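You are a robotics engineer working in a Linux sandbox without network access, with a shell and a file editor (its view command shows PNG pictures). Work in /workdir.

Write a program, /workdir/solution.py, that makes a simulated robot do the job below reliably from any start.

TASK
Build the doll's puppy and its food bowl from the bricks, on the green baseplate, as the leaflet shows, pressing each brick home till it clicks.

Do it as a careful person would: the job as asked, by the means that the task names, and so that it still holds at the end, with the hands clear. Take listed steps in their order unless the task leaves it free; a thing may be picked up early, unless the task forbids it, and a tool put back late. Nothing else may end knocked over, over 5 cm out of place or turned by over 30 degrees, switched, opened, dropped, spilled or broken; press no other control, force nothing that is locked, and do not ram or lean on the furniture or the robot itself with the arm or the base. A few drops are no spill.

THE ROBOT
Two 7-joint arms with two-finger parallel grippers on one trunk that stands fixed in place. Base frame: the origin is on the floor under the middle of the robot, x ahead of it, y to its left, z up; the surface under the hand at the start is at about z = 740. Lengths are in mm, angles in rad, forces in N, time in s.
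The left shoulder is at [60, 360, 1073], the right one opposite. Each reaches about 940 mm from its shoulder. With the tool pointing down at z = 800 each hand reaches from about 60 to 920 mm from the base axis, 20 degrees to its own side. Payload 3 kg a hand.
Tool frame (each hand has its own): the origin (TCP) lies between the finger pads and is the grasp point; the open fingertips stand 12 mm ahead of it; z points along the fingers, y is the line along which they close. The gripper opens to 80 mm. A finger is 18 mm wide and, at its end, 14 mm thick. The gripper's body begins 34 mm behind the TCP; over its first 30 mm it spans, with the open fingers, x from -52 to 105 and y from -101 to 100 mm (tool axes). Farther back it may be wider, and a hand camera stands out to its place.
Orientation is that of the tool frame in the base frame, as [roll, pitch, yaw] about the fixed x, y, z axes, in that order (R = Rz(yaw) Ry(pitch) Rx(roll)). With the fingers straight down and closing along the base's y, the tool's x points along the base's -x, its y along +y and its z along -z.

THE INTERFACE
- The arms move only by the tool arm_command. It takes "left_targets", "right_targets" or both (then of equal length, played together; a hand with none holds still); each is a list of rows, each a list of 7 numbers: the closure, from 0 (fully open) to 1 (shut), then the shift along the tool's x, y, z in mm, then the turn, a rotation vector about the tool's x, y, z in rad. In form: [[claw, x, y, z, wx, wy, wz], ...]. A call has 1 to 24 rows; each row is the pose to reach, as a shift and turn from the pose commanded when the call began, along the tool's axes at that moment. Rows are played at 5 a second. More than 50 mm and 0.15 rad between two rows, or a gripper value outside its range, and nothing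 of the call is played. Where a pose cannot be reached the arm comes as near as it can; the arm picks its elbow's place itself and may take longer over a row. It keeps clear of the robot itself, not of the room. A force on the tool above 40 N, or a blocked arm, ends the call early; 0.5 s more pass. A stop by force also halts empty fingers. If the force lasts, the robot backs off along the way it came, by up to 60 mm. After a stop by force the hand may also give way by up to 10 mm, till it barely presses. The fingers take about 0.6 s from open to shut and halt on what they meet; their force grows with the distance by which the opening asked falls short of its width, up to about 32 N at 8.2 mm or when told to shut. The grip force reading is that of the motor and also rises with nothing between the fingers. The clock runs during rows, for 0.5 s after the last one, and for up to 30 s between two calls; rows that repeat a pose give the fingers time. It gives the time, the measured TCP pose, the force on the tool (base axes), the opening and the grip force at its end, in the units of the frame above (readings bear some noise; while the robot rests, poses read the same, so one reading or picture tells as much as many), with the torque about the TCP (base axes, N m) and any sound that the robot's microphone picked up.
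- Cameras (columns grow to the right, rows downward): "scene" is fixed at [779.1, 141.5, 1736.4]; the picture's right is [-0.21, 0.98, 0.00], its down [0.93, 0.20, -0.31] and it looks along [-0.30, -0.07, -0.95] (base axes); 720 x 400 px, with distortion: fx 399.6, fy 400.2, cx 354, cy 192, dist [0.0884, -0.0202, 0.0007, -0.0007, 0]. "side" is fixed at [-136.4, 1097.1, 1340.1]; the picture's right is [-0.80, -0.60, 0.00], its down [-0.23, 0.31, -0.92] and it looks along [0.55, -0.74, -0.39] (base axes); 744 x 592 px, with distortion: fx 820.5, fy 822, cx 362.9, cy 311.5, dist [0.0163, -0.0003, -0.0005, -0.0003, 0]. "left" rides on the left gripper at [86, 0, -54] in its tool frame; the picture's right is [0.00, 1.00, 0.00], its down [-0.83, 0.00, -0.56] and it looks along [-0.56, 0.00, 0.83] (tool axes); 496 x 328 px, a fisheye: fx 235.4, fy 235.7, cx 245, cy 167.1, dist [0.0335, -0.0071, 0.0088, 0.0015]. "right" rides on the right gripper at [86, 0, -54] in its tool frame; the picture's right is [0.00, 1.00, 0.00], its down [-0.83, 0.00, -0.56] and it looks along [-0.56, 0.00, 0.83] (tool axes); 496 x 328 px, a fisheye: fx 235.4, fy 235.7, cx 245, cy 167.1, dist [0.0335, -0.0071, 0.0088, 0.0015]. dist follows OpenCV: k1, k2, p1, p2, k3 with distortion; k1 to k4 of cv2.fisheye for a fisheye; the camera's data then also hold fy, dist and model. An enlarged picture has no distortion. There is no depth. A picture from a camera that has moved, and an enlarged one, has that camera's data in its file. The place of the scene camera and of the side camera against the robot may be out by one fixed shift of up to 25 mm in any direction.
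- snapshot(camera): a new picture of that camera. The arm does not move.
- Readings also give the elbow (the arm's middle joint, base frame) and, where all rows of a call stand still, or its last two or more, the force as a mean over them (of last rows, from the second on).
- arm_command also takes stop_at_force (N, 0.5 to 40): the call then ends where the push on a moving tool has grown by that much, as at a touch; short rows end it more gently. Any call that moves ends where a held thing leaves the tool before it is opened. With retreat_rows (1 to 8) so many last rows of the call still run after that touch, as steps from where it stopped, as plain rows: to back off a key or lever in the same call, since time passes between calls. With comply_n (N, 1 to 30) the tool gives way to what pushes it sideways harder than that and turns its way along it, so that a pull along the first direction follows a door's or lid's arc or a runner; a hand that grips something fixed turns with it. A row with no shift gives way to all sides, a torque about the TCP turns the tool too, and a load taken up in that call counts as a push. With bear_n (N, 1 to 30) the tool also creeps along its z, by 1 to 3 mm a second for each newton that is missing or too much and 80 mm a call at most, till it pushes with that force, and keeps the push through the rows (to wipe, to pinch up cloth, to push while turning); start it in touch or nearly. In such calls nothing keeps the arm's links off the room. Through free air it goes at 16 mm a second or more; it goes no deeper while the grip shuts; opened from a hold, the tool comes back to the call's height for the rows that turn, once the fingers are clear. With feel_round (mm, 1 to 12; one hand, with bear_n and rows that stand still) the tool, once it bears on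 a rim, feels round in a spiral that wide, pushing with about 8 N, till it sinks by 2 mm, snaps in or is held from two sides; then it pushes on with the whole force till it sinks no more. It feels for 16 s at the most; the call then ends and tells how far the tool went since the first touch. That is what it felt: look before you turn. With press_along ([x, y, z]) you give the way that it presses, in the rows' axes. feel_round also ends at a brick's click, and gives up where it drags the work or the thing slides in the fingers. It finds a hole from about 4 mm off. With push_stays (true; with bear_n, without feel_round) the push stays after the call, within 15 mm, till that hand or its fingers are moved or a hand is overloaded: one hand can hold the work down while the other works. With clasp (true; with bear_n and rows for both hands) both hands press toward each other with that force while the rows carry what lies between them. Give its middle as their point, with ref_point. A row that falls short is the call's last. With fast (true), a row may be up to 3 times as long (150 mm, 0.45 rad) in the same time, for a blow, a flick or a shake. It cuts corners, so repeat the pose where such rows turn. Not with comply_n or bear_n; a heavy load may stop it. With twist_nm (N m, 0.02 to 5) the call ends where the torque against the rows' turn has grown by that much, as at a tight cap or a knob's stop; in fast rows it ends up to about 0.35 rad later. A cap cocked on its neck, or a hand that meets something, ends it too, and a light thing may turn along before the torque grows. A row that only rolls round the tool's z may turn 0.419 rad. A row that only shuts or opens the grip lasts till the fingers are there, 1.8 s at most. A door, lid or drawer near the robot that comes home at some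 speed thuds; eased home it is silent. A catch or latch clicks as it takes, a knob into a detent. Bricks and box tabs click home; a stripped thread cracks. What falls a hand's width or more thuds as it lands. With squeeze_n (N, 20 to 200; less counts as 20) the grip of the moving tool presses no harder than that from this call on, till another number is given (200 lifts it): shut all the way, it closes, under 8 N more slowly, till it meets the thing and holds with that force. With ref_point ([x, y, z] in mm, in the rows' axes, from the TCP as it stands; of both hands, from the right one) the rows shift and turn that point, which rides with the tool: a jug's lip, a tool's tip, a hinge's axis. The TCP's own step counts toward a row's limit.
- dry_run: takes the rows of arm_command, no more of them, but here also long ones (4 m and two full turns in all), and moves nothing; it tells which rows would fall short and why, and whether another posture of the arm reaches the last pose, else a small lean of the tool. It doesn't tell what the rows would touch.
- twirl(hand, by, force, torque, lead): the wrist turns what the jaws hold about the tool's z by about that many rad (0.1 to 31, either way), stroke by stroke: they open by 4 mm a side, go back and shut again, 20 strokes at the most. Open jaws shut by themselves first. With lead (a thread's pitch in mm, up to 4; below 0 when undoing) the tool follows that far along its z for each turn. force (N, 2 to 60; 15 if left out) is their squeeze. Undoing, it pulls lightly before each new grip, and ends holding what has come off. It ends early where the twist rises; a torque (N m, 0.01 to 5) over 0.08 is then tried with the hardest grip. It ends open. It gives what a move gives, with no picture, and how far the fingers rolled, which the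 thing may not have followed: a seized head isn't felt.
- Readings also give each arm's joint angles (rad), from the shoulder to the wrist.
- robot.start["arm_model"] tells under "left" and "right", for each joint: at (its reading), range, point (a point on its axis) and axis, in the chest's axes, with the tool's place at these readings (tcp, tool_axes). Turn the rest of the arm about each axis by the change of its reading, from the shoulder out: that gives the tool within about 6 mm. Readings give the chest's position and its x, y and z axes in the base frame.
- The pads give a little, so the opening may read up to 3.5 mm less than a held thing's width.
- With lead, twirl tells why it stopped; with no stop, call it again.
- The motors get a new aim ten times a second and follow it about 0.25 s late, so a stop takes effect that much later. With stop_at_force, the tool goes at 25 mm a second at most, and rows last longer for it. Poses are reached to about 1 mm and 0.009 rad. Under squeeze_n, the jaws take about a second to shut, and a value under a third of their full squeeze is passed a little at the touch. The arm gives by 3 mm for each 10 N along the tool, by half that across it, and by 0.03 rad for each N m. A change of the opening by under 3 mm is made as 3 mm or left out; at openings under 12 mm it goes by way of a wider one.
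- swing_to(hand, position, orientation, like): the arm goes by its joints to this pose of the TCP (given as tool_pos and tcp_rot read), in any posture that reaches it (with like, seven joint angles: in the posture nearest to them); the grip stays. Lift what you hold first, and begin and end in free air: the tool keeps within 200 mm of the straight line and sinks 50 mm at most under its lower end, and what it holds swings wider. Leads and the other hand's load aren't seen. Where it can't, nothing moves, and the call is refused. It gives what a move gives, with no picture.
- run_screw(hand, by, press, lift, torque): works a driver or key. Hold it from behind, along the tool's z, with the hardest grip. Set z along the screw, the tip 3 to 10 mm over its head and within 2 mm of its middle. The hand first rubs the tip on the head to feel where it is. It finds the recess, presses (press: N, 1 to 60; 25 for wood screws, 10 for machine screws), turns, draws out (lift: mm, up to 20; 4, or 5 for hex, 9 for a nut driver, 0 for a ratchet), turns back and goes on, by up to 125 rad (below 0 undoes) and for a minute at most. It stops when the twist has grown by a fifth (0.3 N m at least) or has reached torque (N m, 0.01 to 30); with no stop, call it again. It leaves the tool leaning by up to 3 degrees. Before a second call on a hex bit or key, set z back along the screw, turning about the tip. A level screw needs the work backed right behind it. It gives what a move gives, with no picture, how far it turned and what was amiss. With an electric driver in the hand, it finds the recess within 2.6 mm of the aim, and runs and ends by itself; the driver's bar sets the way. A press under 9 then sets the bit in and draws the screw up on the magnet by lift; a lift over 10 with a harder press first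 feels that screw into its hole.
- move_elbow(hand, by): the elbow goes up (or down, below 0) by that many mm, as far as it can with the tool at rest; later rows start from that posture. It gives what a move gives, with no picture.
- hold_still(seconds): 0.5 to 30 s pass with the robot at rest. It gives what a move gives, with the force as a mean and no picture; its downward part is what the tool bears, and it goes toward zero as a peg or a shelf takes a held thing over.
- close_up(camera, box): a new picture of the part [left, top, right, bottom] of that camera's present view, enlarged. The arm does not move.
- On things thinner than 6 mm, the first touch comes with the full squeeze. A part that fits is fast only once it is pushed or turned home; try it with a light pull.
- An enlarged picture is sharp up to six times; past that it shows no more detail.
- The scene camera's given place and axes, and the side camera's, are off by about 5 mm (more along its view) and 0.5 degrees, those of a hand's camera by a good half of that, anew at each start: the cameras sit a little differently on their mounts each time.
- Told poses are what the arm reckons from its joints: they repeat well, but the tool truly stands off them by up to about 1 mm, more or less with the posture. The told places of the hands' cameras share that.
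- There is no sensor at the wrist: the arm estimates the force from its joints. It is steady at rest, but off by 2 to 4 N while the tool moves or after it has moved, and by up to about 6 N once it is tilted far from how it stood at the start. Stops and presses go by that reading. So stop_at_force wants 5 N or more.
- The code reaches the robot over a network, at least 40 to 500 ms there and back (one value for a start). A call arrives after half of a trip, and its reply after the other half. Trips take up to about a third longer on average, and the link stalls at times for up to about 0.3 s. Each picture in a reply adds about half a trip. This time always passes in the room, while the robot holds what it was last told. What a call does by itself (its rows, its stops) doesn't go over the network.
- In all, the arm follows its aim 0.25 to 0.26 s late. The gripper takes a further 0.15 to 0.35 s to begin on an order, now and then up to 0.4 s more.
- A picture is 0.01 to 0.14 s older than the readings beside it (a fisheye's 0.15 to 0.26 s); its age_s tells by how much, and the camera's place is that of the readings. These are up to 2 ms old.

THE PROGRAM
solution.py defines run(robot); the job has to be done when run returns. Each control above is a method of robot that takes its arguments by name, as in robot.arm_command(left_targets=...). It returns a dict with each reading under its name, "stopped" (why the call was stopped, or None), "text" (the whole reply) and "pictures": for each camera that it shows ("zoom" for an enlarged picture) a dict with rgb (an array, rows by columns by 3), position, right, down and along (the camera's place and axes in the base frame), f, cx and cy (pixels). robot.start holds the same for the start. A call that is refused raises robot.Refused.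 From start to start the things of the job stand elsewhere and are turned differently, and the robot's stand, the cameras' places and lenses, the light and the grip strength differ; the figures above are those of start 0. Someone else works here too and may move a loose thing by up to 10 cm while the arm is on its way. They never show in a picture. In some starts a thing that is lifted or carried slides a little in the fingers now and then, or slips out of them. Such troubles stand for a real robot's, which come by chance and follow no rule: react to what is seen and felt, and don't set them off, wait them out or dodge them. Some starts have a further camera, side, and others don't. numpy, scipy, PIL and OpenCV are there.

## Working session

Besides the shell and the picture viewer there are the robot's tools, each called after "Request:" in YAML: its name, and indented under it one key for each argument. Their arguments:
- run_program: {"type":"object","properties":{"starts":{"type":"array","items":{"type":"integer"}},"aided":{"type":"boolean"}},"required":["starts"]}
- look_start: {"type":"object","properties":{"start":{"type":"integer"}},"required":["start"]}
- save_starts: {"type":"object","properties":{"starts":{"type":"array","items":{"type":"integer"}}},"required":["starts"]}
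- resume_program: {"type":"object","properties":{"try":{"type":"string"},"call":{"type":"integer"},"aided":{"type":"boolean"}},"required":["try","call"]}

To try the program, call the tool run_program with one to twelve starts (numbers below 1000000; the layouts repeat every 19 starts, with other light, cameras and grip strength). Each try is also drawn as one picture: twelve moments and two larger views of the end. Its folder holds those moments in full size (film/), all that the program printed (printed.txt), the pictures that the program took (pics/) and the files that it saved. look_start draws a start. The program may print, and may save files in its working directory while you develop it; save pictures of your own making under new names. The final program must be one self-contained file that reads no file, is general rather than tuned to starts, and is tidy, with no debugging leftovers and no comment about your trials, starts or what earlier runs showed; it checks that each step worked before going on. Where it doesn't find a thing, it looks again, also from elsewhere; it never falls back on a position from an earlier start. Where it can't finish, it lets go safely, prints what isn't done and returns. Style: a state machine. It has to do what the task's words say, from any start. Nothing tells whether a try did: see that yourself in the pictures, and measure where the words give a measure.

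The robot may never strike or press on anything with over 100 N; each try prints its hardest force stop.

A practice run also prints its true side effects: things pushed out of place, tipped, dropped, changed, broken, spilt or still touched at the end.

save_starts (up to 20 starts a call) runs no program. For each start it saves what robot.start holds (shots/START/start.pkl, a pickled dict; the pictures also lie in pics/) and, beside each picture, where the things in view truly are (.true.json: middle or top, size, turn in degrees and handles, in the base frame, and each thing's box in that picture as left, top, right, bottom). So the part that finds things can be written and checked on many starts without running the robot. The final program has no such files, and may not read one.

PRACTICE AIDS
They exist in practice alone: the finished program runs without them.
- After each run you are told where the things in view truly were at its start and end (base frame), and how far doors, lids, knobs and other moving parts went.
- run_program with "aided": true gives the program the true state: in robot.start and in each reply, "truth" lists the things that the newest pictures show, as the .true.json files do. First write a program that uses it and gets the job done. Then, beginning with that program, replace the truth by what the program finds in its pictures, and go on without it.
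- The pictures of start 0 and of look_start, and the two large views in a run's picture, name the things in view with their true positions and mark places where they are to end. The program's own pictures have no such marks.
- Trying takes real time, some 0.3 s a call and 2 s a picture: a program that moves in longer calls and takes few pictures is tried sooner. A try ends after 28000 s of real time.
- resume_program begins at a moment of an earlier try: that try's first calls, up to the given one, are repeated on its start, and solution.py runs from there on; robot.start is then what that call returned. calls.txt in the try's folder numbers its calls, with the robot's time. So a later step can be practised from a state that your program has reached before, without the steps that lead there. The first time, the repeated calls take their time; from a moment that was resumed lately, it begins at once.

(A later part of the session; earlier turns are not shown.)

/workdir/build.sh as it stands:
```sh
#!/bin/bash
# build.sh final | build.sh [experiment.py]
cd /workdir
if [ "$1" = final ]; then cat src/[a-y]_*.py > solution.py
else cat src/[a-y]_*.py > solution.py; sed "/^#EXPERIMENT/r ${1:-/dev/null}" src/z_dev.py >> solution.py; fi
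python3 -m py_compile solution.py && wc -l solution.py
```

Request:
run_program:
  starts: [52,5003,70707,123457,250001,333334,404040,555556,600613,777778,888889,910111]
  aided: true

```text
start 52: the program ran to its end; ended at 956 s after 732 calls; force stops 0; side effects: none; picture: runs/035_start52/film.png
truly, at the start (base frame, mm): green base plate middle [546.0, 91.0, 745.0], turned -93.0 degrees; white two-by-two brick middle [474.0, -192.0, 752.0], turned -168.0 degrees; white two-by-two brick middle [451.0, 446.0, 752.0], turned -169.0 degrees; orange two-by-two brick middle [523.0, 491.0, 752.0], turned -134.0 degrees; orange two-by-two brick middle [537.0, -250.0, 752.0], turned -94.0 degrees; blue two-by-two brick middle [492.0, 298.0, 752.0], turned -126.0 degrees; yellow two-by-two building tile middle [449.0, -73.0, 743.0], turned -70.0 degrees; white two-by-six building plate middle [699.0, 335.0, 745.0], turned -163.0 degrees; orange two-by-four brick middle [388.0, -22.0, 752.0], turned -80.0 degrees; white two-by-two brick middle [429.0, -278.0, 752.0], turned -111.0 degrees; brown two-by-two building tile middle [654.0, 410.0, 743.0], turned 172.0 degrees; orange two-by-two sloped brick middle [599.0, 414.0, 752.0], turned 122.0 degrees; red two-by-two building plate middle [645.0, 139.0, 745.0], turned 38.0 degrees; white two-by-three brick middle [590.0, 309.0, 752.0], turned 164.0 degrees; orange two-by-four building plate middle [537.0, -99.0, 745.0], turned -4.0 degrees; black one-by-two building tile middle [443.0, 80.0, 743.0], turned 98.0 degrees
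truly, at the end (base frame, mm): green base plate middle [539.0, 88.0, 745.0], turned -92.0 degrees; white two-by-two brick middle [540.0, 104.0, 758.0], turned -92.0 degrees; white two-by-two brick middle [540.0, 104.0, 803.0], turned 88.0 degrees; orange two-by-two brick middle [540.0, 104.0, 854.0], turned -2.0 degrees; orange two-by-two brick middle [540.0, 104.0, 777.0], turned -2.0 degrees; blue two-by-two brick middle [574.0, 151.0, 758.0], turned -92.0 degrees; yellow two-by-two building tile middle [574.0, 151.0, 769.0], turned -2.0 degrees; white two-by-six building plate middle [539.0, 72.0, 790.0], turned 88.0 degrees; orange two-by-four brick middle [539.0, 56.0, 803.0], turned -92.0 degrees; white two-by-two brick middle [538.0, 40.0, 758.0], turned -92.0 degrees; brown two-by-two building tile middle [539.0, 72.0, 814.0], turned 88.0 degrees; orange two-by-two sloped brick middle [538.0, 40.0, 822.0], turned 88.0 degrees; red two-by-two building plate middle [540.0, 104.0, 816.0], turned 88.0 degrees; white two-by-three brick middle [540.0, 112.0, 829.0], turned 88.0 degrees; orange two-by-four building plate middle [540.0, 104.0, 841.0], turned -2.0 degrees; black one-by-two building tile middle [541.0, 128.0, 840.0], turned -2.0 degrees
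371 approach: the left hand was stopped in row 11 (left hand): the held thing left the tool; the commanded pose is
397 HUNT white 2x2 brick at [471. 386.] pics 114.. -> [468.4 385.1 740.0 | 154.7] tilt 0 score 0.75
716 approach: the left hand was stopped in row 22 (left hand): the held thing left the tool; the commanded pose is
741 HUNT orange 2x2 brick at [527. 209.] pics 200.. -> [524.7 210.2 740.0 | 19.6] tilt 0 score 0.73
built 20 troubles 2 real 1123

start 5003: the program ran to its end; ended at 1098 s after 718 calls; force stops 0; side effects: none; picture: runs/035_start5003/film.png
truly, at the start (base frame, mm): green base plate middle [561.0, 52.0, 745.0], turned -89.0 degrees; white two-by-two brick middle [684.0, -121.0, 752.0], turned -3.0 degrees; white two-by-two brick middle [653.0, 372.0, 752.0], turned -144.0 degrees; orange two-by-two brick middle [535.0, 354.0, 752.0], turned 45.0 degrees; orange two-by-two brick middle [568.0, -201.0, 752.0], turned -146.0 degrees; blue two-by-two brick middle [441.0, 56.0, 752.0], turned 61.0 degrees; yellow two-by-two building tile middle [468.0, -37.0, 743.0], turned 84.0 degrees; white two-by-six building plate middle [628.0, 267.0, 745.0], turned -22.0 degrees; orange two-by-four brick middle [686.0, -36.0, 752.0], turned -65.0 degrees; white two-by-two brick middle [640.0, -219.0, 752.0], turned -44.0 degrees; brown two-by-two building tile middle [534.0, 236.0, 743.0], turned -123.0 degrees; orange two-by-two sloped brick middle [652.0, 52.0, 752.0], turned 140.0 degrees; red two-by-two building plate middle [450.0, 196.0, 745.0], turned 168.0 degrees; white two-by-three brick middle [508.0, 428.0, 752.0], turned 155.0 degrees; orange two-by-four building plate middle [418.0, -143.0, 745.0], turned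 -89.0 degrees; black one-by-two building tile middle [551.0, 180.0, 743.0], turned -71.0 degrees
truly, at the end (base frame, mm): green base plate middle [560.0, 50.0, 745.0], turned -89.0 degrees; white two-by-two brick middle [559.0, 66.0, 803.0], turned 91.0 degrees; white two-by-two brick middle [559.0, 66.0, 758.0], turned -89.0 degrees; orange two-by-two brick middle [559.0, 66.0, 777.0], turned 91.0 degrees; orange two-by-two brick middle [560.0, 66.0, 854.0], turned -89.0 degrees; blue two-by-two brick middle [591.0, 114.0, 758.0], turned 91.0 degrees; yellow two-by-two building tile middle [591.0, 114.0, 769.0], turned 91.0 degrees; white two-by-six building plate middle [560.0, 34.0, 790.0], turned -89.0 degrees; orange two-by-four brick middle [560.0, 18.0, 803.0], turned -89.0 degrees; white two-by-two brick middle [560.0, 2.0, 758.0], turned 1.0 degrees; brown two-by-two building tile middle [560.0, 33.0, 814.0], turned -179.0 degrees; orange two-by-two sloped brick middle [560.0, 2.0, 822.0], turned 91.0 degrees; red two-by-two building plate middle [559.0, 65.0, 816.0], turned 91.0 degrees; white two-by-three brick middle [559.0, 73.0, 829.0], turned 91.0 degrees; orange two-by-four building plate middle [559.0, 66.0, 841.0], turned 1.0 degrees; black one-by-two building tile middle [559.0, 89.0, 839.0], turned -179.0 degrees
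66 approach: the right hand was stopped in row 9 (right hand): the held thing left the tool; the commanded pose i
93 HUNT white 2x2 brick at [ 610. -134.] pics 34.. -> [610.0 -134.3 740.0 | 63.6] tilt 0 score 0.80
234 verify: the puppy is not where it was
347 reach: the yellow 2x2 tile is not where it was
built 20 troubles 5 real 1186

start 70707: the program ran to its end; ended at 1085 s after 706 calls; force stops 0; side effects: none; picture: runs/035_start70707/film.png
truly, at the start (base frame, mm): green base plate middle [703.0, 174.0, 745.0], turned 174.0 degrees; white two-by-two brick middle [572.0, -162.0, 752.0], turned 76.0 degrees; white two-by-two brick middle [614.0, 272.0, 752.0], turned 71.0 degrees; orange two-by-two brick middle [584.0, 94.0, 752.0], turned -164.0 degrees; orange two-by-two brick middle [496.0, 85.0, 752.0], turned 109.0 degrees; blue two-by-two brick middle [735.0, 449.0, 752.0], turned 46.0 degrees; yellow two-by-two building tile middle [586.0, -330.0, 743.0], turned -126.0 degrees; white two-by-six building plate middle [622.0, 441.0, 745.0], turned 148.0 degrees; orange two-by-four brick middle [853.0, -199.0, 752.0], turned -73.0 degrees; white two-by-two brick middle [575.0, -58.0, 752.0], turned 156.0 degrees; brown two-by-two building tile middle [694.0, 334.0, 743.0], turned -16.0 degrees; orange two-by-two sloped brick middle [532.0, 374.0, 752.0], turned 126.0 degrees; red two-by-two building plate middle [666.0, -204.0, 745.0], turned 168.0 degrees; white two-by-three brick middle [615.0, 31.0, 752.0], turned -160.0 degrees; orange two-by-four building plate middle [691.0, -66.0, 745.0], turned -162.0 degrees; black one-by-two building tile middle [672.0, 271.0, 743.0], turned 126.0 degrees
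truly, at the end (base frame, mm): green base plate middle [698.0, 174.0, 745.0], turned 173.0 degrees; white two-by-two brick middle [682.0, 176.0, 803.0], turned 173.0 degrees; white two-by-two brick middle [745.0, 168.0, 758.0], turned 83.0 degrees; orange two-by-two brick middle [745.0, 168.0, 777.0], turned -97.0 degrees; orange two-by-two brick middle [682.0, 176.0, 777.0], turned -97.0 degrees; blue two-by-two brick middle [638.0, 213.0, 758.0], turned 173.0 degrees; yellow two-by-two building tile middle [638.0, 213.0, 769.0], turned -7.0 degrees; white two-by-six building plate middle [713.0, 172.0, 790.0], turned 173.0 degrees; orange two-by-four brick middle [729.0, 170.0, 803.0], turned -7.0 degrees; white two-by-two brick middle [682.0, 176.0, 758.0], turned -96.0 degrees; brown two-by-two building tile middle [714.0, 172.0, 814.0], turned -7.0 degrees; orange two-by-two sloped brick middle [745.0, 168.0, 822.0], turned 173.0 degrees; red two-by-two building plate middle [682.0, 176.0, 816.0], turned -7.0 degrees; white two-by-three brick middle [674.0, 176.0, 829.0], turned -7.0 degrees; orange two-by-four building plate middle [682.0, 176.0, 841.0], turned 83.0 degrees; black one-by-two building tile middle [658.0, 178.0, 839.0], turned 83.0 degrees
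built 20 troubles 2 real 1185

start 123457: the program ran to its end; ended at 759 s after 657 calls; force stops 0; side effects: none; picture: runs/035_start123457/film.png
truly, at the start (base frame, mm): green base plate middle [546.0, 91.0, 745.0], turned -93.0 degrees; white two-by-two brick middle [474.0, -192.0, 752.0], turned -168.0 degrees; white two-by-two brick middle [451.0, 446.0, 752.0], turned -169.0 degrees; orange two-by-two brick middle [523.0, 492.0, 752.0], turned -134.0 degrees; orange two-by-two brick middle [537.0, -249.0, 752.0], turned -94.0 degrees; blue two-by-two brick middle [492.0, 298.0, 752.0], turned -126.0 degrees; yellow two-by-two building tile middle [449.0, -73.0, 743.0], turned -70.0 degrees; white two-by-six building plate middle [699.0, 335.0, 745.0], turned -163.0 degrees; orange two-by-four brick middle [388.0, -22.0, 752.0], turned -80.0 degrees; white two-by-two brick middle [429.0, -278.0, 752.0], turned -111.0 degrees; brown two-by-two building tile middle [654.0, 410.0, 743.0], turned 172.0 degrees; orange two-by-two sloped brick middle [599.0, 414.0, 752.0], turned 122.0 degrees; red two-by-two building plate middle [645.0, 139.0, 745.0], turned 38.0 degrees; white two-by-three brick middle [589.0, 309.0, 752.0], turned 164.0 degrees; orange two-by-four building plate middle [537.0, -98.0, 745.0], turned -4.0 degrees; black one-by-two building tile middle [443.0, 80.0, 743.0], turned 98.0 degrees
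truly, at the end (base frame, mm): green base plate middle [545.0, 94.0, 745.0], turned -91.0 degrees; white two-by-two brick middle [546.0, 110.0, 758.0], turned -91.0 degrees; white two-by-two brick middle [546.0, 110.0, 803.0], turned -1.0 degrees; orange two-by-two brick middle [546.0, 111.0, 854.0], turned -92.0 degrees; orange two-by-two brick middle [546.0, 110.0, 777.0], turned -1.0 degrees; blue two-by-two brick middle [579.0, 157.0, 758.0], turned -91.0 degrees; yellow two-by-two building tile middle [579.0, 157.0, 769.0], turned -1.0 degrees; white two-by-six building plate middle [545.0, 78.0, 790.0], turned 88.0 degrees; orange two-by-four brick middle [544.0, 62.0, 803.0], turned -92.0 degrees; white two-by-two brick middle [544.0, 46.0, 758.0], turned -91.0 degrees; brown two-by-two building tile middle [545.0, 78.0, 814.0], turned 88.0 degrees; orange two-by-two sloped brick middle [544.0, 46.0, 822.0], turned 88.0 degrees; red two-by-two building plate middle [546.0, 110.0, 816.0], turned 88.0 degrees; white two-by-three brick middle [546.0, 118.0, 829.0], turned 89.0 degrees; orange two-by-four building plate middle [546.0, 110.0, 841.0], turned -1.0 degrees; black one-by-two building tile middle [546.0, 134.0, 839.0], turned -1.0 degrees
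199 reach: the yellow 2x2 tile is not where it was
built 20 troubles 1 real 958

start 250001: the program ran to its end; ended at 1164 s after 758 calls; force stops 0; side effects: none; picture: runs/035_start250001/film.png
truly, at the start (base frame, mm): green base plate middle [692.0, 90.0, 745.0], turned -97.0 degrees; white two-by-two brick middle [653.0, -282.0, 752.0], turned -2.0 degrees; white two-by-two brick middle [656.0, 219.0, 752.0], turned 70.0 degrees; orange two-by-two brick middle [599.0, 427.0, 752.0], turned 169.0 degrees; orange two-by-two brick middle [658.0, -57.0, 752.0], turned -6.0 degrees; blue two-by-two brick middle [784.0, 162.0, 752.0], turned -103.0 degrees; yellow two-by-two building tile middle [840.0, 65.0, 743.0], turned 75.0 degrees; white two-by-six building plate middle [667.0, 393.0, 745.0], turned -75.0 degrees; orange two-by-four brick middle [563.0, -40.0, 752.0], turned -60.0 degrees; white two-by-two brick middle [570.0, -163.0, 752.0], turned -122.0 degrees; brown two-by-two building tile middle [938.0, 336.0, 743.0], turned -169.0 degrees; orange two-by-two sloped brick middle [794.0, 221.0, 752.0], turned 134.0 degrees; red two-by-two building plate middle [778.0, -242.0, 745.0], turned 39.0 degrees; white two-by-three brick middle [559.0, 102.0, 752.0], turned 75.0 degrees; orange two-by-four building plate middle [812.0, -162.0, 745.0], turned -35.0 degrees; black one-by-two building tile middle [549.0, 400.0, 743.0], turned 39.0 degrees
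truly, at the end (base frame, mm): green base plate middle [688.0, 90.0, 745.0], turned -96.0 degrees; white two-by-two brick middle [686.0, 74.0, 803.0], turned -6.0 degrees; white two-by-two brick middle [693.0, 138.0, 758.0], turned -96.0 degrees; orange two-by-two brick middle [693.0, 137.0, 777.0], turned -6.0 degrees; orange two-by-two brick middle [686.0, 74.0, 777.0], turned 84.0 degrees; blue two-by-two brick middle [649.0, 30.0, 758.0], turned 84.0 degrees; yellow two-by-two building tile middle [649.0, 30.0, 769.0], turned -96.0 degrees; white two-by-six building plate middle [690.0, 106.0, 790.0], turned -96.0 degrees; orange two-by-four brick middle [691.0, 122.0, 803.0], turned 84.0 degrees; white two-by-two brick middle [686.0, 74.0, 758.0], turned -6.0 degrees; brown two-by-two building tile middle [690.0, 106.0, 814.0], turned -6.0 degrees; orange two-by-two sloped brick middle [693.0, 137.0, 822.0], turned -96.0 degrees; red two-by-two building plate middle [686.0, 74.0, 816.0], turned 84.0 degrees; white two-by-three brick middle [686.0, 66.0, 829.0], turned -96.0 degrees; orange two-by-four building plate middle [687.0, 74.0, 841.0], turned -6.0 degrees; black one-by-two building tile middle [684.0, 50.0, 839.0], turned -6.0 degrees
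884 approach: the right hand was stopped in row 19 (right hand): the held thing left the tool; the commanded pose 
911 HUNT orange 2x2 brick at [672. -27.] pics 200.. -> [672.5 -26.1 740.0 | 140.1] tilt 0 score 0.70
built 20 troubles 5 real 1261

start 333334: the program ran to its end; ended at 977 s after 820 calls; force stops 0; side effects: none; picture: runs/035_start333334/film.png
truly, at the start (base frame, mm): green base plate middle [528.0, -7.0, 745.0], turned 7.0 degrees; white two-by-two brick middle [391.0, -21.0, 752.0], turned 132.0 degrees; white two-by-two brick middle [477.0, 337.0, 752.0], turned -63.0 degrees; orange two-by-two brick middle [635.0, 329.0, 752.0], turned -108.0 degrees; orange two-by-two brick middle [412.0, -151.0, 752.0], turned 28.0 degrees; blue two-by-two brick middle [616.0, 251.0, 752.0], turned -134.0 degrees; yellow two-by-two building tile middle [676.0, -297.0, 743.0], turned -92.0 degrees; white two-by-six building plate middle [655.0, 153.0, 745.0], turned -50.0 degrees; orange two-by-four brick middle [564.0, -169.0, 752.0], turned -127.0 degrees; white two-by-two brick middle [671.0, 46.0, 752.0], turned -159.0 degrees; brown two-by-two building tile middle [522.0, 198.0, 743.0], turned 125.0 degrees; orange two-by-two sloped brick middle [459.0, 277.0, 752.0], turned -171.0 degrees; red two-by-two building plate middle [649.0, -172.0, 745.0], turned 34.0 degrees; white two-by-three brick middle [721.0, 434.0, 752.0], turned 11.0 degrees; orange two-by-four building plate middle [517.0, 94.0, 745.0], turned -173.0 degrees; black one-by-two building tile middle [529.0, 282.0, 743.0], turned -127.0 degrees
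truly, at the end (base frame, mm): green base plate middle [526.0, -5.0, 745.0], turned 9.0 degrees; white two-by-two brick middle [574.0, 2.0, 758.0], turned -171.0 degrees; white two-by-two brick middle [510.0, -8.0, 758.0], turned 9.0 degrees; orange two-by-two brick middle [511.0, -9.0, 854.0], turned -81.0 degrees; orange two-by-two brick middle [574.0, 2.0, 777.0], turned 99.0 degrees; blue two-by-two brick middle [458.0, 17.0, 758.0], turned -81.0 degrees; yellow two-by-two building tile middle [458.0, 17.0, 769.0], turned 9.0 degrees; white two-by-six building plate middle [542.0, -3.0, 790.0], turned 9.0 degrees; orange two-by-four brick middle [558.0, -1.0, 803.0], turned 9.0 degrees; white two-by-two brick middle [511.0, -8.0, 803.0], turned 9.0 degrees; brown two-by-two building tile middle [542.0, -3.0, 814.0], turned -171.0 degrees; orange two-by-two sloped brick middle [574.0, 1.0, 822.0], turned -171.0 degrees; red two-by-two building plate middle [511.0, -8.0, 816.0], turned -171.0 degrees; white two-by-three brick middle [503.0, -10.0, 829.0], turned -171.0 degrees; orange two-by-four building plate middle [511.0, -9.0, 841.0], turned 99.0 degrees; black one-by-two building tile middle [487.0, -12.0, 839.0], turned -81.0 degrees
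785 align: the brown 1x2 brick does not go in
built 20 troubles 2 real 1181

start 404040: the program ran to its end; ended at 931 s after 683 calls; force stops 0; side effects: none; picture: runs/035_start404040/film.png
truly, at the start (base frame, mm): green base plate middle [579.0, -84.0, 745.0], turned -92.0 degrees; white two-by-two brick middle [480.0, -321.0, 752.0], turned 12.0 degrees; white two-by-two brick middle [513.0, 110.0, 752.0], turned 133.0 degrees; orange two-by-two brick middle [700.0, -58.0, 752.0], turned 170.0 degrees; orange two-by-two brick middle [610.0, -325.0, 752.0], turned -112.0 degrees; blue two-by-two brick middle [723.0, 328.0, 752.0], turned 64.0 degrees; yellow two-by-two building tile middle [695.0, -308.0, 743.0], turned -28.0 degrees; white two-by-six building plate middle [666.0, 206.0, 745.0], turned -104.0 degrees; orange two-by-four brick middle [566.0, 49.0, 752.0], turned 14.0 degrees; white two-by-two brick middle [626.0, -426.0, 752.0], turned 161.0 degrees; brown two-by-two building tile middle [447.0, 167.0, 743.0], turned -165.0 degrees; orange two-by-two sloped brick middle [467.0, 19.0, 752.0], turned -146.0 degrees; red two-by-two building plate middle [520.0, -487.0, 745.0], turned 72.0 degrees; white two-by-three brick middle [583.0, -227.0, 752.0], turned 15.0 degrees; orange two-by-four building plate middle [720.0, -192.0, 745.0], turned -25.0 degrees; black one-by-two building tile middle [450.0, 85.0, 743.0], turned -3.0 degrees
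truly, at the end (base frame, mm): green base plate middle [577.0, -81.0, 745.0], turned -90.0 degrees; white two-by-two brick middle [576.0, -33.0, 758.0], turned -180.0 degrees; white two-by-two brick middle [577.0, -97.0, 758.0], turned 1.0 degrees; orange two-by-two brick middle [577.0, -97.0, 854.0], turned 0.0 degrees; orange two-by-two brick middle [577.0, -96.0, 777.0], turned 0.0 degrees; blue two-by-two brick middle [545.0, -145.0, 758.0], turned -90.0 degrees; yellow two-by-two building tile middle [545.0, -145.0, 769.0], turned -180.0 degrees; white two-by-six building plate middle [577.0, -65.0, 790.0], turned -89.0 degrees; orange two-by-four brick middle [576.0, -49.0, 803.0], turned -90.0 degrees; white two-by-two brick middle [577.0, -97.0, 803.0], turned -179.0 degrees; brown two-by-two building tile middle [577.0, -65.0, 814.0], turned -179.0 degrees; orange two-by-two sloped brick middle [576.0, -32.0, 822.0], turned -89.0 degrees; red two-by-two building plate middle [577.0, -97.0, 816.0], turned 91.0 degrees; white two-by-three brick middle [577.0, -105.0, 829.0], turned -90.0 degrees; orange two-by-four building plate middle [577.0, -97.0, 867.0], turned -180.0 degrees; black one-by-two building tile middle [577.0, -121.0, 839.0], turned 0.0 degrees
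built 20 troubles 0 real 1059

start 555556: the program ran to its end; ended at 1107 s after 705 calls; force stops 0; side effects: none; picture: runs/035_start555556/film.png
truly, at the start (base frame, mm): green base plate middle [650.0, 68.0, 745.0], turned 83.0 degrees; white two-by-two brick middle [514.0, -95.0, 752.0], turned -176.0 degrees; white two-by-two brick middle [631.0, 359.0, 752.0], turned 101.0 degrees; orange two-by-two brick middle [852.0, 261.0, 752.0], turned 155.0 degrees; orange two-by-two brick middle [762.0, -128.0, 752.0], turned 94.0 degrees; blue two-by-two brick middle [663.0, 201.0, 752.0], turned -153.0 degrees; yellow two-by-two building tile middle [591.0, -103.0, 743.0], turned 59.0 degrees; white two-by-six building plate middle [767.0, 326.0, 745.0], turned -169.0 degrees; orange two-by-four brick middle [766.0, 106.0, 752.0], turned -81.0 degrees; white two-by-two brick middle [518.0, 12.0, 752.0], turned 78.0 degrees; brown two-by-two building tile middle [646.0, 530.0, 743.0], turned -51.0 degrees; orange two-by-two sloped brick middle [547.0, 431.0, 752.0], turned -117.0 degrees; red two-by-two building plate middle [781.0, 234.0, 745.0], turned 144.0 degrees; white two-by-three brick middle [872.0, 372.0, 752.0], turned -178.0 degrees; orange two-by-four building plate middle [750.0, -20.0, 745.0], turned 110.0 degrees; black one-by-two building tile middle [608.0, 259.0, 743.0], turned 116.0 degrees
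truly, at the end (base frame, mm): green base plate middle [648.0, 72.0, 745.0], turned 83.0 degrees; white two-by-two brick middle [646.0, 56.0, 758.0], turned 83.0 degrees; white two-by-two brick middle [646.0, 56.0, 803.0], turned 83.0 degrees; orange two-by-two brick middle [646.0, 56.0, 854.0], turned -7.0 degrees; orange two-by-two brick middle [646.0, 56.0, 777.0], turned 173.0 degrees; blue two-by-two brick middle [609.0, 12.0, 758.0], turned 83.0 degrees; yellow two-by-two building tile middle [609.0, 12.0, 769.0], turned 173.0 degrees; white two-by-six building plate middle [650.0, 88.0, 790.0], turned 83.0 degrees; orange two-by-four brick middle [652.0, 104.0, 803.0], turned 83.0 degrees; white two-by-two brick middle [654.0, 120.0, 758.0], turned 173.0 degrees; brown two-by-two building tile middle [650.0, 88.0, 814.0], turned -97.0 degrees; orange two-by-two sloped brick middle [654.0, 120.0, 822.0], turned -97.0 degrees; red two-by-two building plate middle [646.0, 56.0, 816.0], turned 83.0 degrees; white two-by-three brick middle [645.0, 48.0, 829.0], turned 83.0 degrees; orange two-by-four building plate middle [646.0, 56.0, 867.0], turned 173.0 degrees; black one-by-two building tile middle [643.0, 32.0, 839.0], turned -7.0 degrees
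1042 reach: the pink 2x2 plate is not where it was
built 20 troubles 1 real 1220

start 600613: the program ran to its end; ended at 898 s after 701 calls; force stops 0; side effects: none; picture: runs/035_start600613/film.png
truly, at the start (base frame, mm): green base plate middle [664.0, -48.0, 745.0], turned -92.0 degrees; white two-by-two brick middle [528.0, -53.0, 752.0], turned -128.0 degrees; white two-by-two brick middle [567.0, 64.0, 752.0], turned 70.0 degrees; orange two-by-two brick middle [511.0, 23.0, 752.0], turned 180.0 degrees; orange two-by-two brick middle [686.0, -239.0, 752.0], turned -129.0 degrees; blue two-by-two brick middle [520.0, 220.0, 752.0], turned 164.0 degrees; yellow two-by-two building tile middle [752.0, -297.0, 743.0], turned 8.0 degrees; white two-by-six building plate middle [766.0, 362.0, 745.0], turned -158.0 degrees; orange two-by-four brick middle [581.0, -232.0, 752.0], turned -143.0 degrees; white two-by-two brick middle [536.0, -125.0, 752.0], turned -171.0 degrees; brown two-by-two building tile middle [854.0, 289.0, 743.0], turned 153.0 degrees; orange two-by-two sloped brick middle [606.0, 210.0, 752.0], turned -150.0 degrees; red two-by-two building plate middle [615.0, -371.0, 745.0], turned 129.0 degrees; white two-by-three brick middle [642.0, 273.0, 752.0], turned -30.0 degrees; orange two-by-four building plate middle [773.0, -73.0, 745.0], turned 7.0 degrees; black one-by-two building tile middle [511.0, 100.0, 743.0], turned -120.0 degrees
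truly, at the end (base frame, mm): green base plate middle [660.0, -46.0, 745.0], turned -90.0 degrees; white two-by-two brick middle [660.0, -62.0, 758.0], turned 0.0 degrees; white two-by-two brick middle [660.0, -62.0, 803.0], turned 0.0 degrees; orange two-by-two brick middle [660.0, -62.0, 777.0], turned 90.0 degrees; orange two-by-two brick middle [661.0, -62.0, 854.0], turned 0.0 degrees; blue two-by-two brick middle [628.0, -110.0, 758.0], turned -90.0 degrees; yellow two-by-two building tile middle [628.0, -110.0, 769.0], turned -180.0 degrees; white two-by-six building plate middle [660.0, -30.0, 790.0], turned 90.0 degrees; orange two-by-four brick middle [660.0, -14.0, 803.0], turned -90.0 degrees; white two-by-two brick middle [660.0, 2.0, 758.0], turned 90.0 degrees; brown two-by-two building tile middle [660.0, -30.0, 814.0], turned 90.0 degrees; orange two-by-two sloped brick middle [660.0, 2.0, 822.0], turned -90.0 degrees; red two-by-two building plate middle [661.0, -62.0, 816.0], turned 180.0 degrees; white two-by-three brick middle [661.0, -70.0, 829.0], turned -90.0 degrees; orange two-by-four building plate middle [661.0, -62.0, 867.0], turned 0.0 degrees; black one-by-two building tile middle [661.0, -86.0, 839.0], turned 180.0 degrees
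built 20 troubles 0 real 1067

start 777778: the program ran to its end; ended at 1114 s after 648 calls; force stops 0; side effects: none; picture: runs/035_start777778/film.png
truly, at the start (base frame, mm): green base plate middle [635.0, 83.0, 745.0], turned 46.0 degrees; white two-by-two brick middle [429.0, -304.0, 752.0], turned 40.0 degrees; white two-by-two brick middle [390.0, 277.0, 752.0], turned -30.0 degrees; orange two-by-two brick middle [420.0, 90.0, 752.0], turned -98.0 degrees; orange two-by-two brick middle [434.0, -200.0, 752.0], turned 113.0 degrees; blue two-by-two brick middle [582.0, 208.0, 752.0], turned -13.0 degrees; yellow two-by-two building tile middle [569.0, -135.0, 743.0], turned -75.0 degrees; white two-by-six building plate middle [402.0, 458.0, 745.0], turned 126.0 degrees; orange two-by-four brick middle [545.0, -205.0, 752.0], turned 55.0 degrees; white two-by-two brick middle [505.0, 120.0, 752.0], turned -44.0 degrees; brown two-by-two building tile middle [568.0, 404.0, 743.0], turned -157.0 degrees; orange two-by-two sloped brick middle [605.0, 306.0, 752.0], turned -110.0 degrees; red two-by-two building plate middle [473.0, -108.0, 745.0], turned -123.0 degrees; white two-by-three brick middle [457.0, 256.0, 752.0], turned 45.0 degrees; orange two-by-four building plate middle [634.0, -50.0, 745.0], turned 18.0 degrees; black one-by-two building tile middle [487.0, 18.0, 743.0], turned 18.0 degrees
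truly, at the end (base frame, mm): green base plate middle [635.0, 82.0, 745.0], turned 47.0 degrees; white two-by-two brick middle [624.0, 70.0, 803.0], turned -133.0 degrees; white two-by-two brick middle [668.0, 117.0, 758.0], turned 47.0 degrees; orange two-by-two brick middle [668.0, 117.0, 777.0], turned 47.0 degrees; orange two-by-two brick middle [624.0, 70.0, 854.0], turned -43.0 degrees; blue two-by-two brick middle [568.0, 57.0, 758.0], turned 137.0 degrees; yellow two-by-two building tile middle [568.0, 57.0, 769.0], turned 136.0 degrees; white two-by-six building plate middle [646.0, 93.0, 790.0], turned -133.0 degrees; orange two-by-four brick middle [657.0, 105.0, 803.0], turned -133.0 degrees; white two-by-two brick middle [624.0, 70.0, 758.0], turned 47.0 degrees; brown two-by-two building tile middle [646.0, 93.0, 814.0], turned -43.0 degrees; orange two-by-two sloped brick middle [668.0, 117.0, 822.0], turned -133.0 degrees; red two-by-two building plate middle [624.0, 70.0, 816.0], turned -133.0 degrees; white two-by-three brick middle [619.0, 64.0, 829.0], turned -133.0 degrees; orange two-by-four building plate middle [624.0, 71.0, 867.0], turned -43.0 degrees; black one-by-two building tile middle [608.0, 53.0, 839.0], turned 137.0 degrees
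built 20 troubles 0 real 1173

start 888889: the program ran to its end; ended at 832 s after 695 calls; force stops 0; side effects: none; picture: runs/035_start888889/film.png
truly, at the start (base frame, mm): green base plate middle [532.0, 93.0, 745.0], turned 83.0 degrees; white two-by-two brick middle [604.0, -152.0, 752.0], turned -57.0 degrees; white two-by-two brick middle [485.0, 265.0, 752.0], turned 6.0 degrees; orange two-by-two brick middle [432.0, 467.0, 752.0], turned 30.0 degrees; orange two-by-two brick middle [686.0, 122.0, 752.0], turned -31.0 degrees; blue two-by-two brick middle [711.0, -19.0, 752.0], turned -5.0 degrees; yellow two-by-two building tile middle [410.0, -227.0, 743.0], turned -34.0 degrees; white two-by-six building plate middle [525.0, 418.0, 745.0], turned -138.0 degrees; orange two-by-four brick middle [508.0, -265.0, 752.0], turned -6.0 degrees; white two-by-two brick middle [580.0, -229.0, 752.0], turned -85.0 degrees; brown two-by-two building tile middle [429.0, 219.0, 743.0], turned 135.0 degrees; orange two-by-two sloped brick middle [630.0, 155.0, 752.0], turned -90.0 degrees; red two-by-two building plate middle [499.0, -144.0, 745.0], turned -131.0 degrees; white two-by-three brick middle [492.0, -43.0, 752.0], turned -131.0 degrees; orange two-by-four building plate middle [611.0, -76.0, 745.0], turned -168.0 degrees; black one-by-two building tile middle [690.0, 267.0, 743.0], turned 83.0 degrees
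truly, at the end (base frame, mm): green base plate middle [528.0, 99.0, 745.0], turned 82.0 degrees; white two-by-two brick middle [526.0, 83.0, 758.0], turned 82.0 degrees; white two-by-two brick middle [535.0, 147.0, 758.0], turned -98.0 degrees; orange two-by-two brick middle [526.0, 83.0, 854.0], turned -98.0 degrees; orange two-by-two brick middle [526.0, 83.0, 777.0], turned 172.0 degrees; blue two-by-two brick middle [487.0, 40.0, 758.0], turned 172.0 degrees; yellow two-by-two building tile middle [487.0, 40.0, 769.0], turned 82.0 degrees; white two-by-six building plate middle [530.0, 115.0, 790.0], turned 82.0 degrees; orange two-by-four brick middle [533.0, 131.0, 803.0], turned 82.0 degrees; white two-by-two brick middle [526.0, 83.0, 803.0], turned -98.0 degrees; brown two-by-two building tile middle [530.0, 115.0, 814.0], turned 82.0 degrees; orange two-by-two sloped brick middle [535.0, 147.0, 822.0], turned -98.0 degrees; red two-by-two building plate middle [526.0, 83.0, 816.0], turned -98.0 degrees; white two-by-three brick middle [525.0, 75.0, 829.0], turned -98.0 degrees; orange two-by-four building plate middle [526.0, 83.0, 841.0], turned 172.0 degrees; black one-by-two building tile middle [523.0, 59.0, 839.0], turned -8.0 degrees
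built 20 troubles 1 real 1013

start 910111: the program ran to its end; ended at 1241 s after 757 calls; force stops 0; side effects: none; picture: runs/035_start910111/film.png
truly, at the start (base frame, mm): green base plate middle [558.0, -118.0, 745.0], turned -90.0 degrees; white two-by-two brick middle [577.0, -383.0, 752.0], turned 1.0 degrees; white two-by-two brick middle [584.0, 133.0, 752.0], turned -47.0 degrees; orange two-by-two brick middle [521.0, 70.0, 752.0], turned -11.0 degrees; orange two-by-two brick middle [504.0, -333.0, 752.0], turned -69.0 degrees; blue two-by-two brick middle [681.0, 199.0, 752.0], turned 165.0 degrees; yellow two-by-two building tile middle [626.0, -446.0, 743.0], turned -104.0 degrees; white two-by-six building plate middle [432.0, 0.0, 745.0], turned -155.0 degrees; orange two-by-four brick middle [423.0, -232.0, 752.0], turned 75.0 degrees; white two-by-two brick middle [674.0, -171.0, 752.0], turned 134.0 degrees; brown two-by-two building tile middle [618.0, 34.0, 743.0], turned 69.0 degrees; orange two-by-two sloped brick middle [464.0, 224.0, 752.0], turned -13.0 degrees; red two-by-two building plate middle [425.0, -148.0, 745.0], turned -99.0 degrees; white two-by-three brick middle [661.0, -86.0, 752.0], turned -73.0 degrees; orange two-by-four building plate middle [538.0, -472.0, 745.0], turned 173.0 degrees; black one-by-two building tile middle [472.0, 77.0, 743.0], turned -69.0 degrees
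truly, at the end (base frame, mm): green base plate middle [556.0, -116.0, 745.0], turned -91.0 degrees; white two-by-two brick middle [557.0, -68.0, 758.0], turned 179.0 degrees; white two-by-two brick middle [556.0, -132.0, 758.0], turned 180.0 degrees; orange two-by-two brick middle [557.0, -132.0, 854.0], turned 90.0 degrees; orange two-by-two brick middle [557.0, -68.0, 777.0], turned 89.0 degrees; blue two-by-two brick middle [524.0, -180.0, 758.0], turned -1.0 degrees; yellow two-by-two building tile middle [524.0, -180.0, 769.0], turned 0.0 degrees; white two-by-six building plate middle [557.0, -100.0, 790.0], turned -90.0 degrees; orange two-by-four brick middle [557.0, -84.0, 803.0], turned 90.0 degrees; white two-by-two brick middle [556.0, -132.0, 803.0], turned 179.0 degrees; brown two-by-two building tile middle [557.0, -100.0, 814.0], turned 89.0 degrees; orange two-by-two sloped brick middle [557.0, -68.0, 822.0], turned -91.0 degrees; red two-by-two building plate middle [557.0, -132.0, 816.0], turned -1.0 degrees; white two-by-three brick middle [557.0, -140.0, 828.0], turned 89.0 degrees; orange two-by-four building plate middle [557.0, -132.0, 867.0], turned 0.0 degrees; black one-by-two building tile middle [557.0, -156.0, 839.0], turned -1.0 degrees
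776 approach: the left hand was stopped in row 16 (left hand): the held thing left the tool; the commanded pose is
809 HUNT brown 1x2 brick at [466. 190.] pics 196.. -> [466.8 188.6 740.0 | 18.3] tilt 0 score 0.74
836 approach: the left hand was stopped in row 9 (left hand): the held thing left the tool; the commanded pose is 
867 HUNT brown 1x2 brick at [490. 124.] pics 206.. -> None
899 HUNT brown 1x2 brick at [471. -54.] pics 210.. -> [549.9 -17.9 748.4 | -0.3] tilt 69 score 0.52
970 HUNT brown 1x2 brick at [460.  11.] pics 214.. -> [459.3 10.3 748.7 | -162.5] tilt 89 score 0.69
built 20 troubles 4 real 1305
```

```bash
cd /workdir; awk '$1>205 && $1<262' runs/035_start5003/log.txt | grep -v '   cmd' | cut -c1-200 | head -40; echo ------; awk '$1>690 && $1<830' runs/035_start333334/log.txt | grep -E 'JOB|TAKEN|ALIGNED|SLID|PRINT|heard|RELEASE|SET_DOWN|APPROACH|sight' | cut -c1-175 | head -60
```

```text
 207.3    TAKEN [ 0.09  0.   -0.86  0.   -0.71  0.  ] z 0.26
 207.3 APPROACH (real 245 call 126)
 211.3    sight err [ 0.09 -1.09 28.61  1.77  1.74  3.06] held [-0.12 -0.05  0.83 -1.4  -3.05  1.39] gap 28.5 seat [-0.04 -0.11  0.82 -0.22  0.69  0.67] pic 60:0.80 61:0.77 61:0.81
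 211.3 ALIGN (real 251 call 129)
 213.9    sight err [-0.25 -0.07 25.26  1.99  1.44  2.52] held [-0.11 -0.04  0.83 -1.15 -2.69  1.06] gap 25.5 seat [-0.21 -0.11  0.87 -0.75  0.75  0.87] pic 62:0.74 62:0.81
 216.1    sight err [-0.27 -0.5   9.92  1.47  1.27  2.64] held [-0.15 -0.03  0.83 -0.57 -1.99  1.06] gap 10.1 seat [-0.33  0.49  0.51  0.32  1.27 -1.25] pic 63:0.74 63:0.80
 217.9    sight err [ 0.69 -0.08  5.55  0.82  0.78  1.06] held [-0.16  0.01  0.84  0.01 -1.7  -0.01] gap 5.0 seat [-0.11  0.08  0.79  0.24  1.08 -0.74] pic 64:0.70 64:0.78
 223.3    ALIGNED 2 [0.19 0.13 5.55 0.82 0.78 1.06]
 223.3 PRESS (real 262 call 139)
 224.7    SUNK 2.5 [0.1  0.24 3.75 0.82 0.78 3.06] clicks 0 F 2.5 gap 3.7
 224.7    sight err [0.17 0.16 3.81 0.59 1.61 1.2 ] held [-0.19  0.01  0.84 -0.21 -1.27 -0.01] gap 3.7 seat [-0.07 -0.01  0.73 -0.22  2.34  1.12] pic 65:0.73 65:0.78
 226.9    SUNK 4.0 [ 0.    0.26  3.81  0.59 -0.39 -7.8 ] clicks 0 F 10.8 gap 3.8
 228.3    SUNK 3.3 [-0.32  0.66  3.71  5.58  1.63 -7.79] clicks 0 F 16.5 gap 3.9
 230.1    SUNK -6.8 [ 0.45 -0.06  2.21 -0.4  -3.39 -5.8 ] clicks 1 F -0.8 gap 1.9
 230.1    sight err [ 3.23 -0.99  1.98 -2.49 -4.8  -4.5 ] held [-0.15  0.04  0.84 -0.04 -2.54 -0.4 ] gap -0.2 seat [ 2.75 -0.92  0.96 -2.13 -0.34 -0.57] pic 66:0.75 66:0.38
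 230.1 RELEASE (real 269 call 145)
 233.8 VERIFY (real 271 call 147)
 233.8 PRINT verify: the puppy is not where it was pic 67:0.30
 233.8 RECOVER (real 272 call 148)
 242.9    base [559.1 51.5 740.0 | 91.3]
 242.9    stock [559.1 51.5 740.0 | 91.3] missing [] 17
 242.9 CHOOSE (real 283 call 156)
 242.9    JOB left orange 2x2 brick [537.6 353.3 758.5 | -44.8] seat 3 spot False cost 39 grip 0 w 32 open 47 slack 140
 242.9 REACH (real 286 call 156)
 261.2    seen pic 72 orange 2x2 brick 0.90 [535.9 353.7 740.0 | 45.2] expected [537.6 353.3 740.0 | 45.2]
------
 699.1    TAKEN [-1.01  0.    1.05 -0.    3.15 -0.  ] z -0.34
 699.1 APPROACH (real 848 call 558)
 705.3    sight err [-1.32  0.82 35.75  1.72 -8.62 -0.52] held [-0.04  1.14 -0.56 -7.88 -0.65  0.47] gap 37.2 seat [-0.1   0.16  0.69  0.73  1.66  2.42] pic 190:0.72 191:0.61 
 707.1    sight err [-1.53  0.71 24.4   0.01 -0.09 -2.83] held [-0.05  1.15 -0.54 -7.81 -0.2   0.16] gap 25.8 seat [-0.04 -0.08  0.94  0.28  1.4   4.42] pic 192:0.64 192:0.83
 708.6    SLID [ 0.85  0.03 -1.24 -0.21 66.92  0.17] w 31.2 pic 193:0.52 193:0.70
 708.6    sight err [  0.77  -0.53  10.75  -1.13 -62.19  -2.09] held [ -0.04  -1.2    0.42 -70.07   0.22  -0.17] gap 10.2 seat [-0.06  0.16  0.83  0.12  0.62  3.43] pic 193:0.
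 709.8    sight err [-0.85  0.08  5.29  0.4  -1.79 -1.97] held [ -0.04  -1.21   0.4  -69.66   0.02  -0.09] gap 5.8 seat [0.03 0.03 0.83 0.14 0.01 2.28] pic 194:0.65 194:0.86
 712.9    ALIGNED 16 [ 0.65 -0.05  5.39  0.4  -1.79 -1.97]
 714.1    sight err [ 0.85 -0.08  4.22 -0.5  -3.   -1.44] held [ -0.07  -1.2    0.4  -68.93   0.    -0.17] gap 3.7 seat [-0.19  0.24  0.81  0.06  0.1   2.73] pic 195:0.64 195:
 718.4    sight err [ 0.88 -0.14  4.07 -0.59 -4.49 -1.5 ] held [ -0.08  -1.2    0.42 -69.63   0.21  -0.29] gap 3.5 seat [-0.29  0.55  0.79 -1.14  0.22  2.68] pic 196:0.65 196:
 719.7    sight err [ 0.87 -0.11  4.92  0.83 -2.32 -1.91] held [ -0.06  -1.21   0.43 -70.65   0.4   -0.33] gap 4.4 seat [-0.07  0.47  1.04 -0.33 -0.34  0.91] pic 197:0.65 197:
 728.6    ALIGNED 16 [-0.11  0.12  5.32 -0.16 -2.32 -1.84]
 729.8    sight err [-0.13 -0.03  4.48  0.39 -1.88 -1.74] held [ -0.06  -1.21   0.42 -70.19   0.07  -0.2 ] gap 4.6 seat [ 0.26  0.33  1.07 -0.31 -0.12  0.92] pic 198:0.63 198:
 735.2    sight err [ 0.09 -0.03  4.37 -0.36 -0.36 -3.12] held [ -0.06  -1.2    0.42 -69.63  -0.07  -0.08] gap 4.3 seat [ 0.18  0.73  0.98 -3.27  0.15  4.5 ] pic 199:0.64 199:
 736.5    sight err [ 0.35 -0.02  5.7   0.39 -0.1  -2.58] held [ -0.06  -1.22   0.43 -70.48   0.34  -0.3 ] gap 5.5 seat [ 0.17  0.31  0.84 -2.38  0.15  1.68] pic 200:0.67 200:
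 737.6    ALIGNED 16 [ 1.07  0.07  5.8   0.39 -0.1  -2.58]
 738.8    sight err [ 0.75  0.08  4.11  1.27  0.08 -2.85] held [ -0.03  -1.2    0.4  -68.62  -0.4    0.2 ] gap 3.7 seat [ 0.27 -0.15  0.73 -2.7   0.27  3.42] pic 201:0.62 201:
 744.3    sight err [ 0.75  0.02  3.93  1.38 -0.97 -4.61] held [ -0.05  -1.19   0.41 -68.62  -0.45   0.23] gap 3.5 seat [ 0.07  0.17  0.72 -3.64  0.32  5.22] pic 202:0.63 202:
 745.6    sight err [ 0.79 -0.01  5.73  0.75  6.3  -3.96] held [ -0.07  -1.17   0.33 -64.83   0.59  -0.47] gap 5.2 seat [ 0.    0.32  0.93 -3.13 -0.23  2.83] pic 203:0.69 203:
 752.5    ALIGNED 16 [-0.18  0.51  5.96  2.76 -2.69 -2.07]
 753.7    sight err [-0.14  0.13  4.26  1.69 -8.99 -3.74] held [ -0.05  -1.21   0.45 -70.83  -0.02  -0.06] gap 4.3 seat [ 0.05  0.26  0.64 -2.84  0.06  3.  ] pic 204:0.64 204:
 757.9    sight err [ 0.03  0.13  4.16 -0.   -3.02 -6.57] held [ -0.04  -1.2    0.41 -69.05  -0.52   0.23] gap 4.1 seat [-0.14  0.81  0.9  -5.03  0.04  6.24] pic 205:0.64 205:
 759.2    sight err [ 0.05  0.15  6.2   2.42 -5.89 -6.47] held [ -0.04  -1.22   0.43 -70.67  -0.09   0.06] gap 6.1 seat [-0.09  0.89  0.79 -4.77 -0.29  5.78] pic 206:0.65 206:
 766.2    ALIGNED 16 [0.97 0.5  5.27 1.4  2.1  2.59]
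 767.4    sight err [ 0.61 -0.55  4.17 -1.33  6.81  0.24] held [ -0.1   -1.17   0.37 -66.14   1.21  -0.93] gap 3.8 seat [-0.01  0.83  0.83 -4.95  0.29  7.31] pic 207:0.64 207:
 771.6    sight err [ 0.67 -0.43  4.12  1.83  1.54 -1.07] held [ -0.06  -1.19   0.43 -69.53  -0.35   0.07] gap 3.7 seat [-0.04  0.92  0.84 -5.07 -0.14  9.44] pic 208:0.64 208:
 772.9    sight err [ 0.66 -0.07  5.2   1.32  2.26  0.92] held [ -0.06  -1.21   0.45 -70.9   -0.03  -0.11] gap 4.8 seat [-0.25  0.6   0.77 -5.16 -0.31  6.29] pic 209:0.63 209:
 777.9    ALIGNED 16 [ 0.66 -0.07  5.4   1.32  2.26  0.92]
 779.1    sight err [ 0.56 -0.2   4.13  1.28  4.18  1.07] held [ -0.06  -1.19   0.41 -68.83  -0.12  -0.05] gap 3.8 seat [-0.27  0.84  1.01 -5.01 -0.45  6.18] pic 210:0.60 210:
 783.5    sight err [ 0.69 -0.24  4.19  0.31  3.9  -0.48] held [ -0.09  -1.19   0.42 -69.24   0.03  -0.23] gap 3.8 seat [-0.3   0.88  0.95 -5.13 -0.08  7.65] pic 211:0.63 211:
 784.9    sight err [ 0.59 -0.17  4.89  1.68  3.37  0.95] held [ -0.08  -1.2    0.43 -69.72  -0.36   0.06] gap 4.5 seat [-0.26  0.56  0.86 -5.08 -0.28  6.42] pic 212:0.63 212:
 784.9 PRINT align: the brown 1x2 brick does not go in
 791.9 SET_DOWN (real 985 call 664)
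 804.2    JOB left brown 1x2 brick [467.1 120.2 758.5 | -120.2] seat 16 spot False cost 38 grip 4 w 32 open 47 slack 138
 816.9    TAKEN [ 0.34  0.   -0.99  0.    2.44 -0.  ] z 0.79
 816.9 APPROACH (real 1003 call 676)
 820.9    sight err [  0.06   2.9   37.18  -0.98   7.13 -18.93] held [-0.02 -0.33  1.07 -4.02 -1.2   0.54] gap 36.8 seat [-0.29  1.59  0.46 -4.16 -0.54 13.12] pic 220:0.59 221
 822.8    sight err [-2.33 -0.45 24.88  1.62  1.32 -4.21] held [-0.03 -0.29  1.06 -1.82 -0.9   0.26] gap 27.0 seat [-0.4   1.54  0.69 -5.13  0.28 13.12] pic 222:0.72 222:0.79
 824.4    sight err [-1.44 -0.1   9.99  1.24  0.05  6.74] held [-0.07 -0.38  1.02 -3.3  -0.25  0.01] gap 11.1 seat [-0.15  1.64  0.54 -4.36  0.38 10.91] pic 223:0.70 223:0.85
 825.5    sight err [-1.43 -0.27  5.83  1.16 -0.32 -0.81] held [-0.06 -0.38  1.02 -2.91 -0.76  0.44] gap 6.8 seat [-0.13  1.65  0.79 -4.59 -0.02  9.89] pic 224:0.71 224:0.84
```

```bash
cd /workdir; ./build.sh final; awk 'length>120' solution.py | wc -l; python3 -m pyflakes solution.py 2>&1 | head; grep -nE "open\(|pickle|truth|DEV" solution.py; cp solution.py final_036.py
```

```text
2137 solution.py
0
python3.13: No module named pyflakes
```

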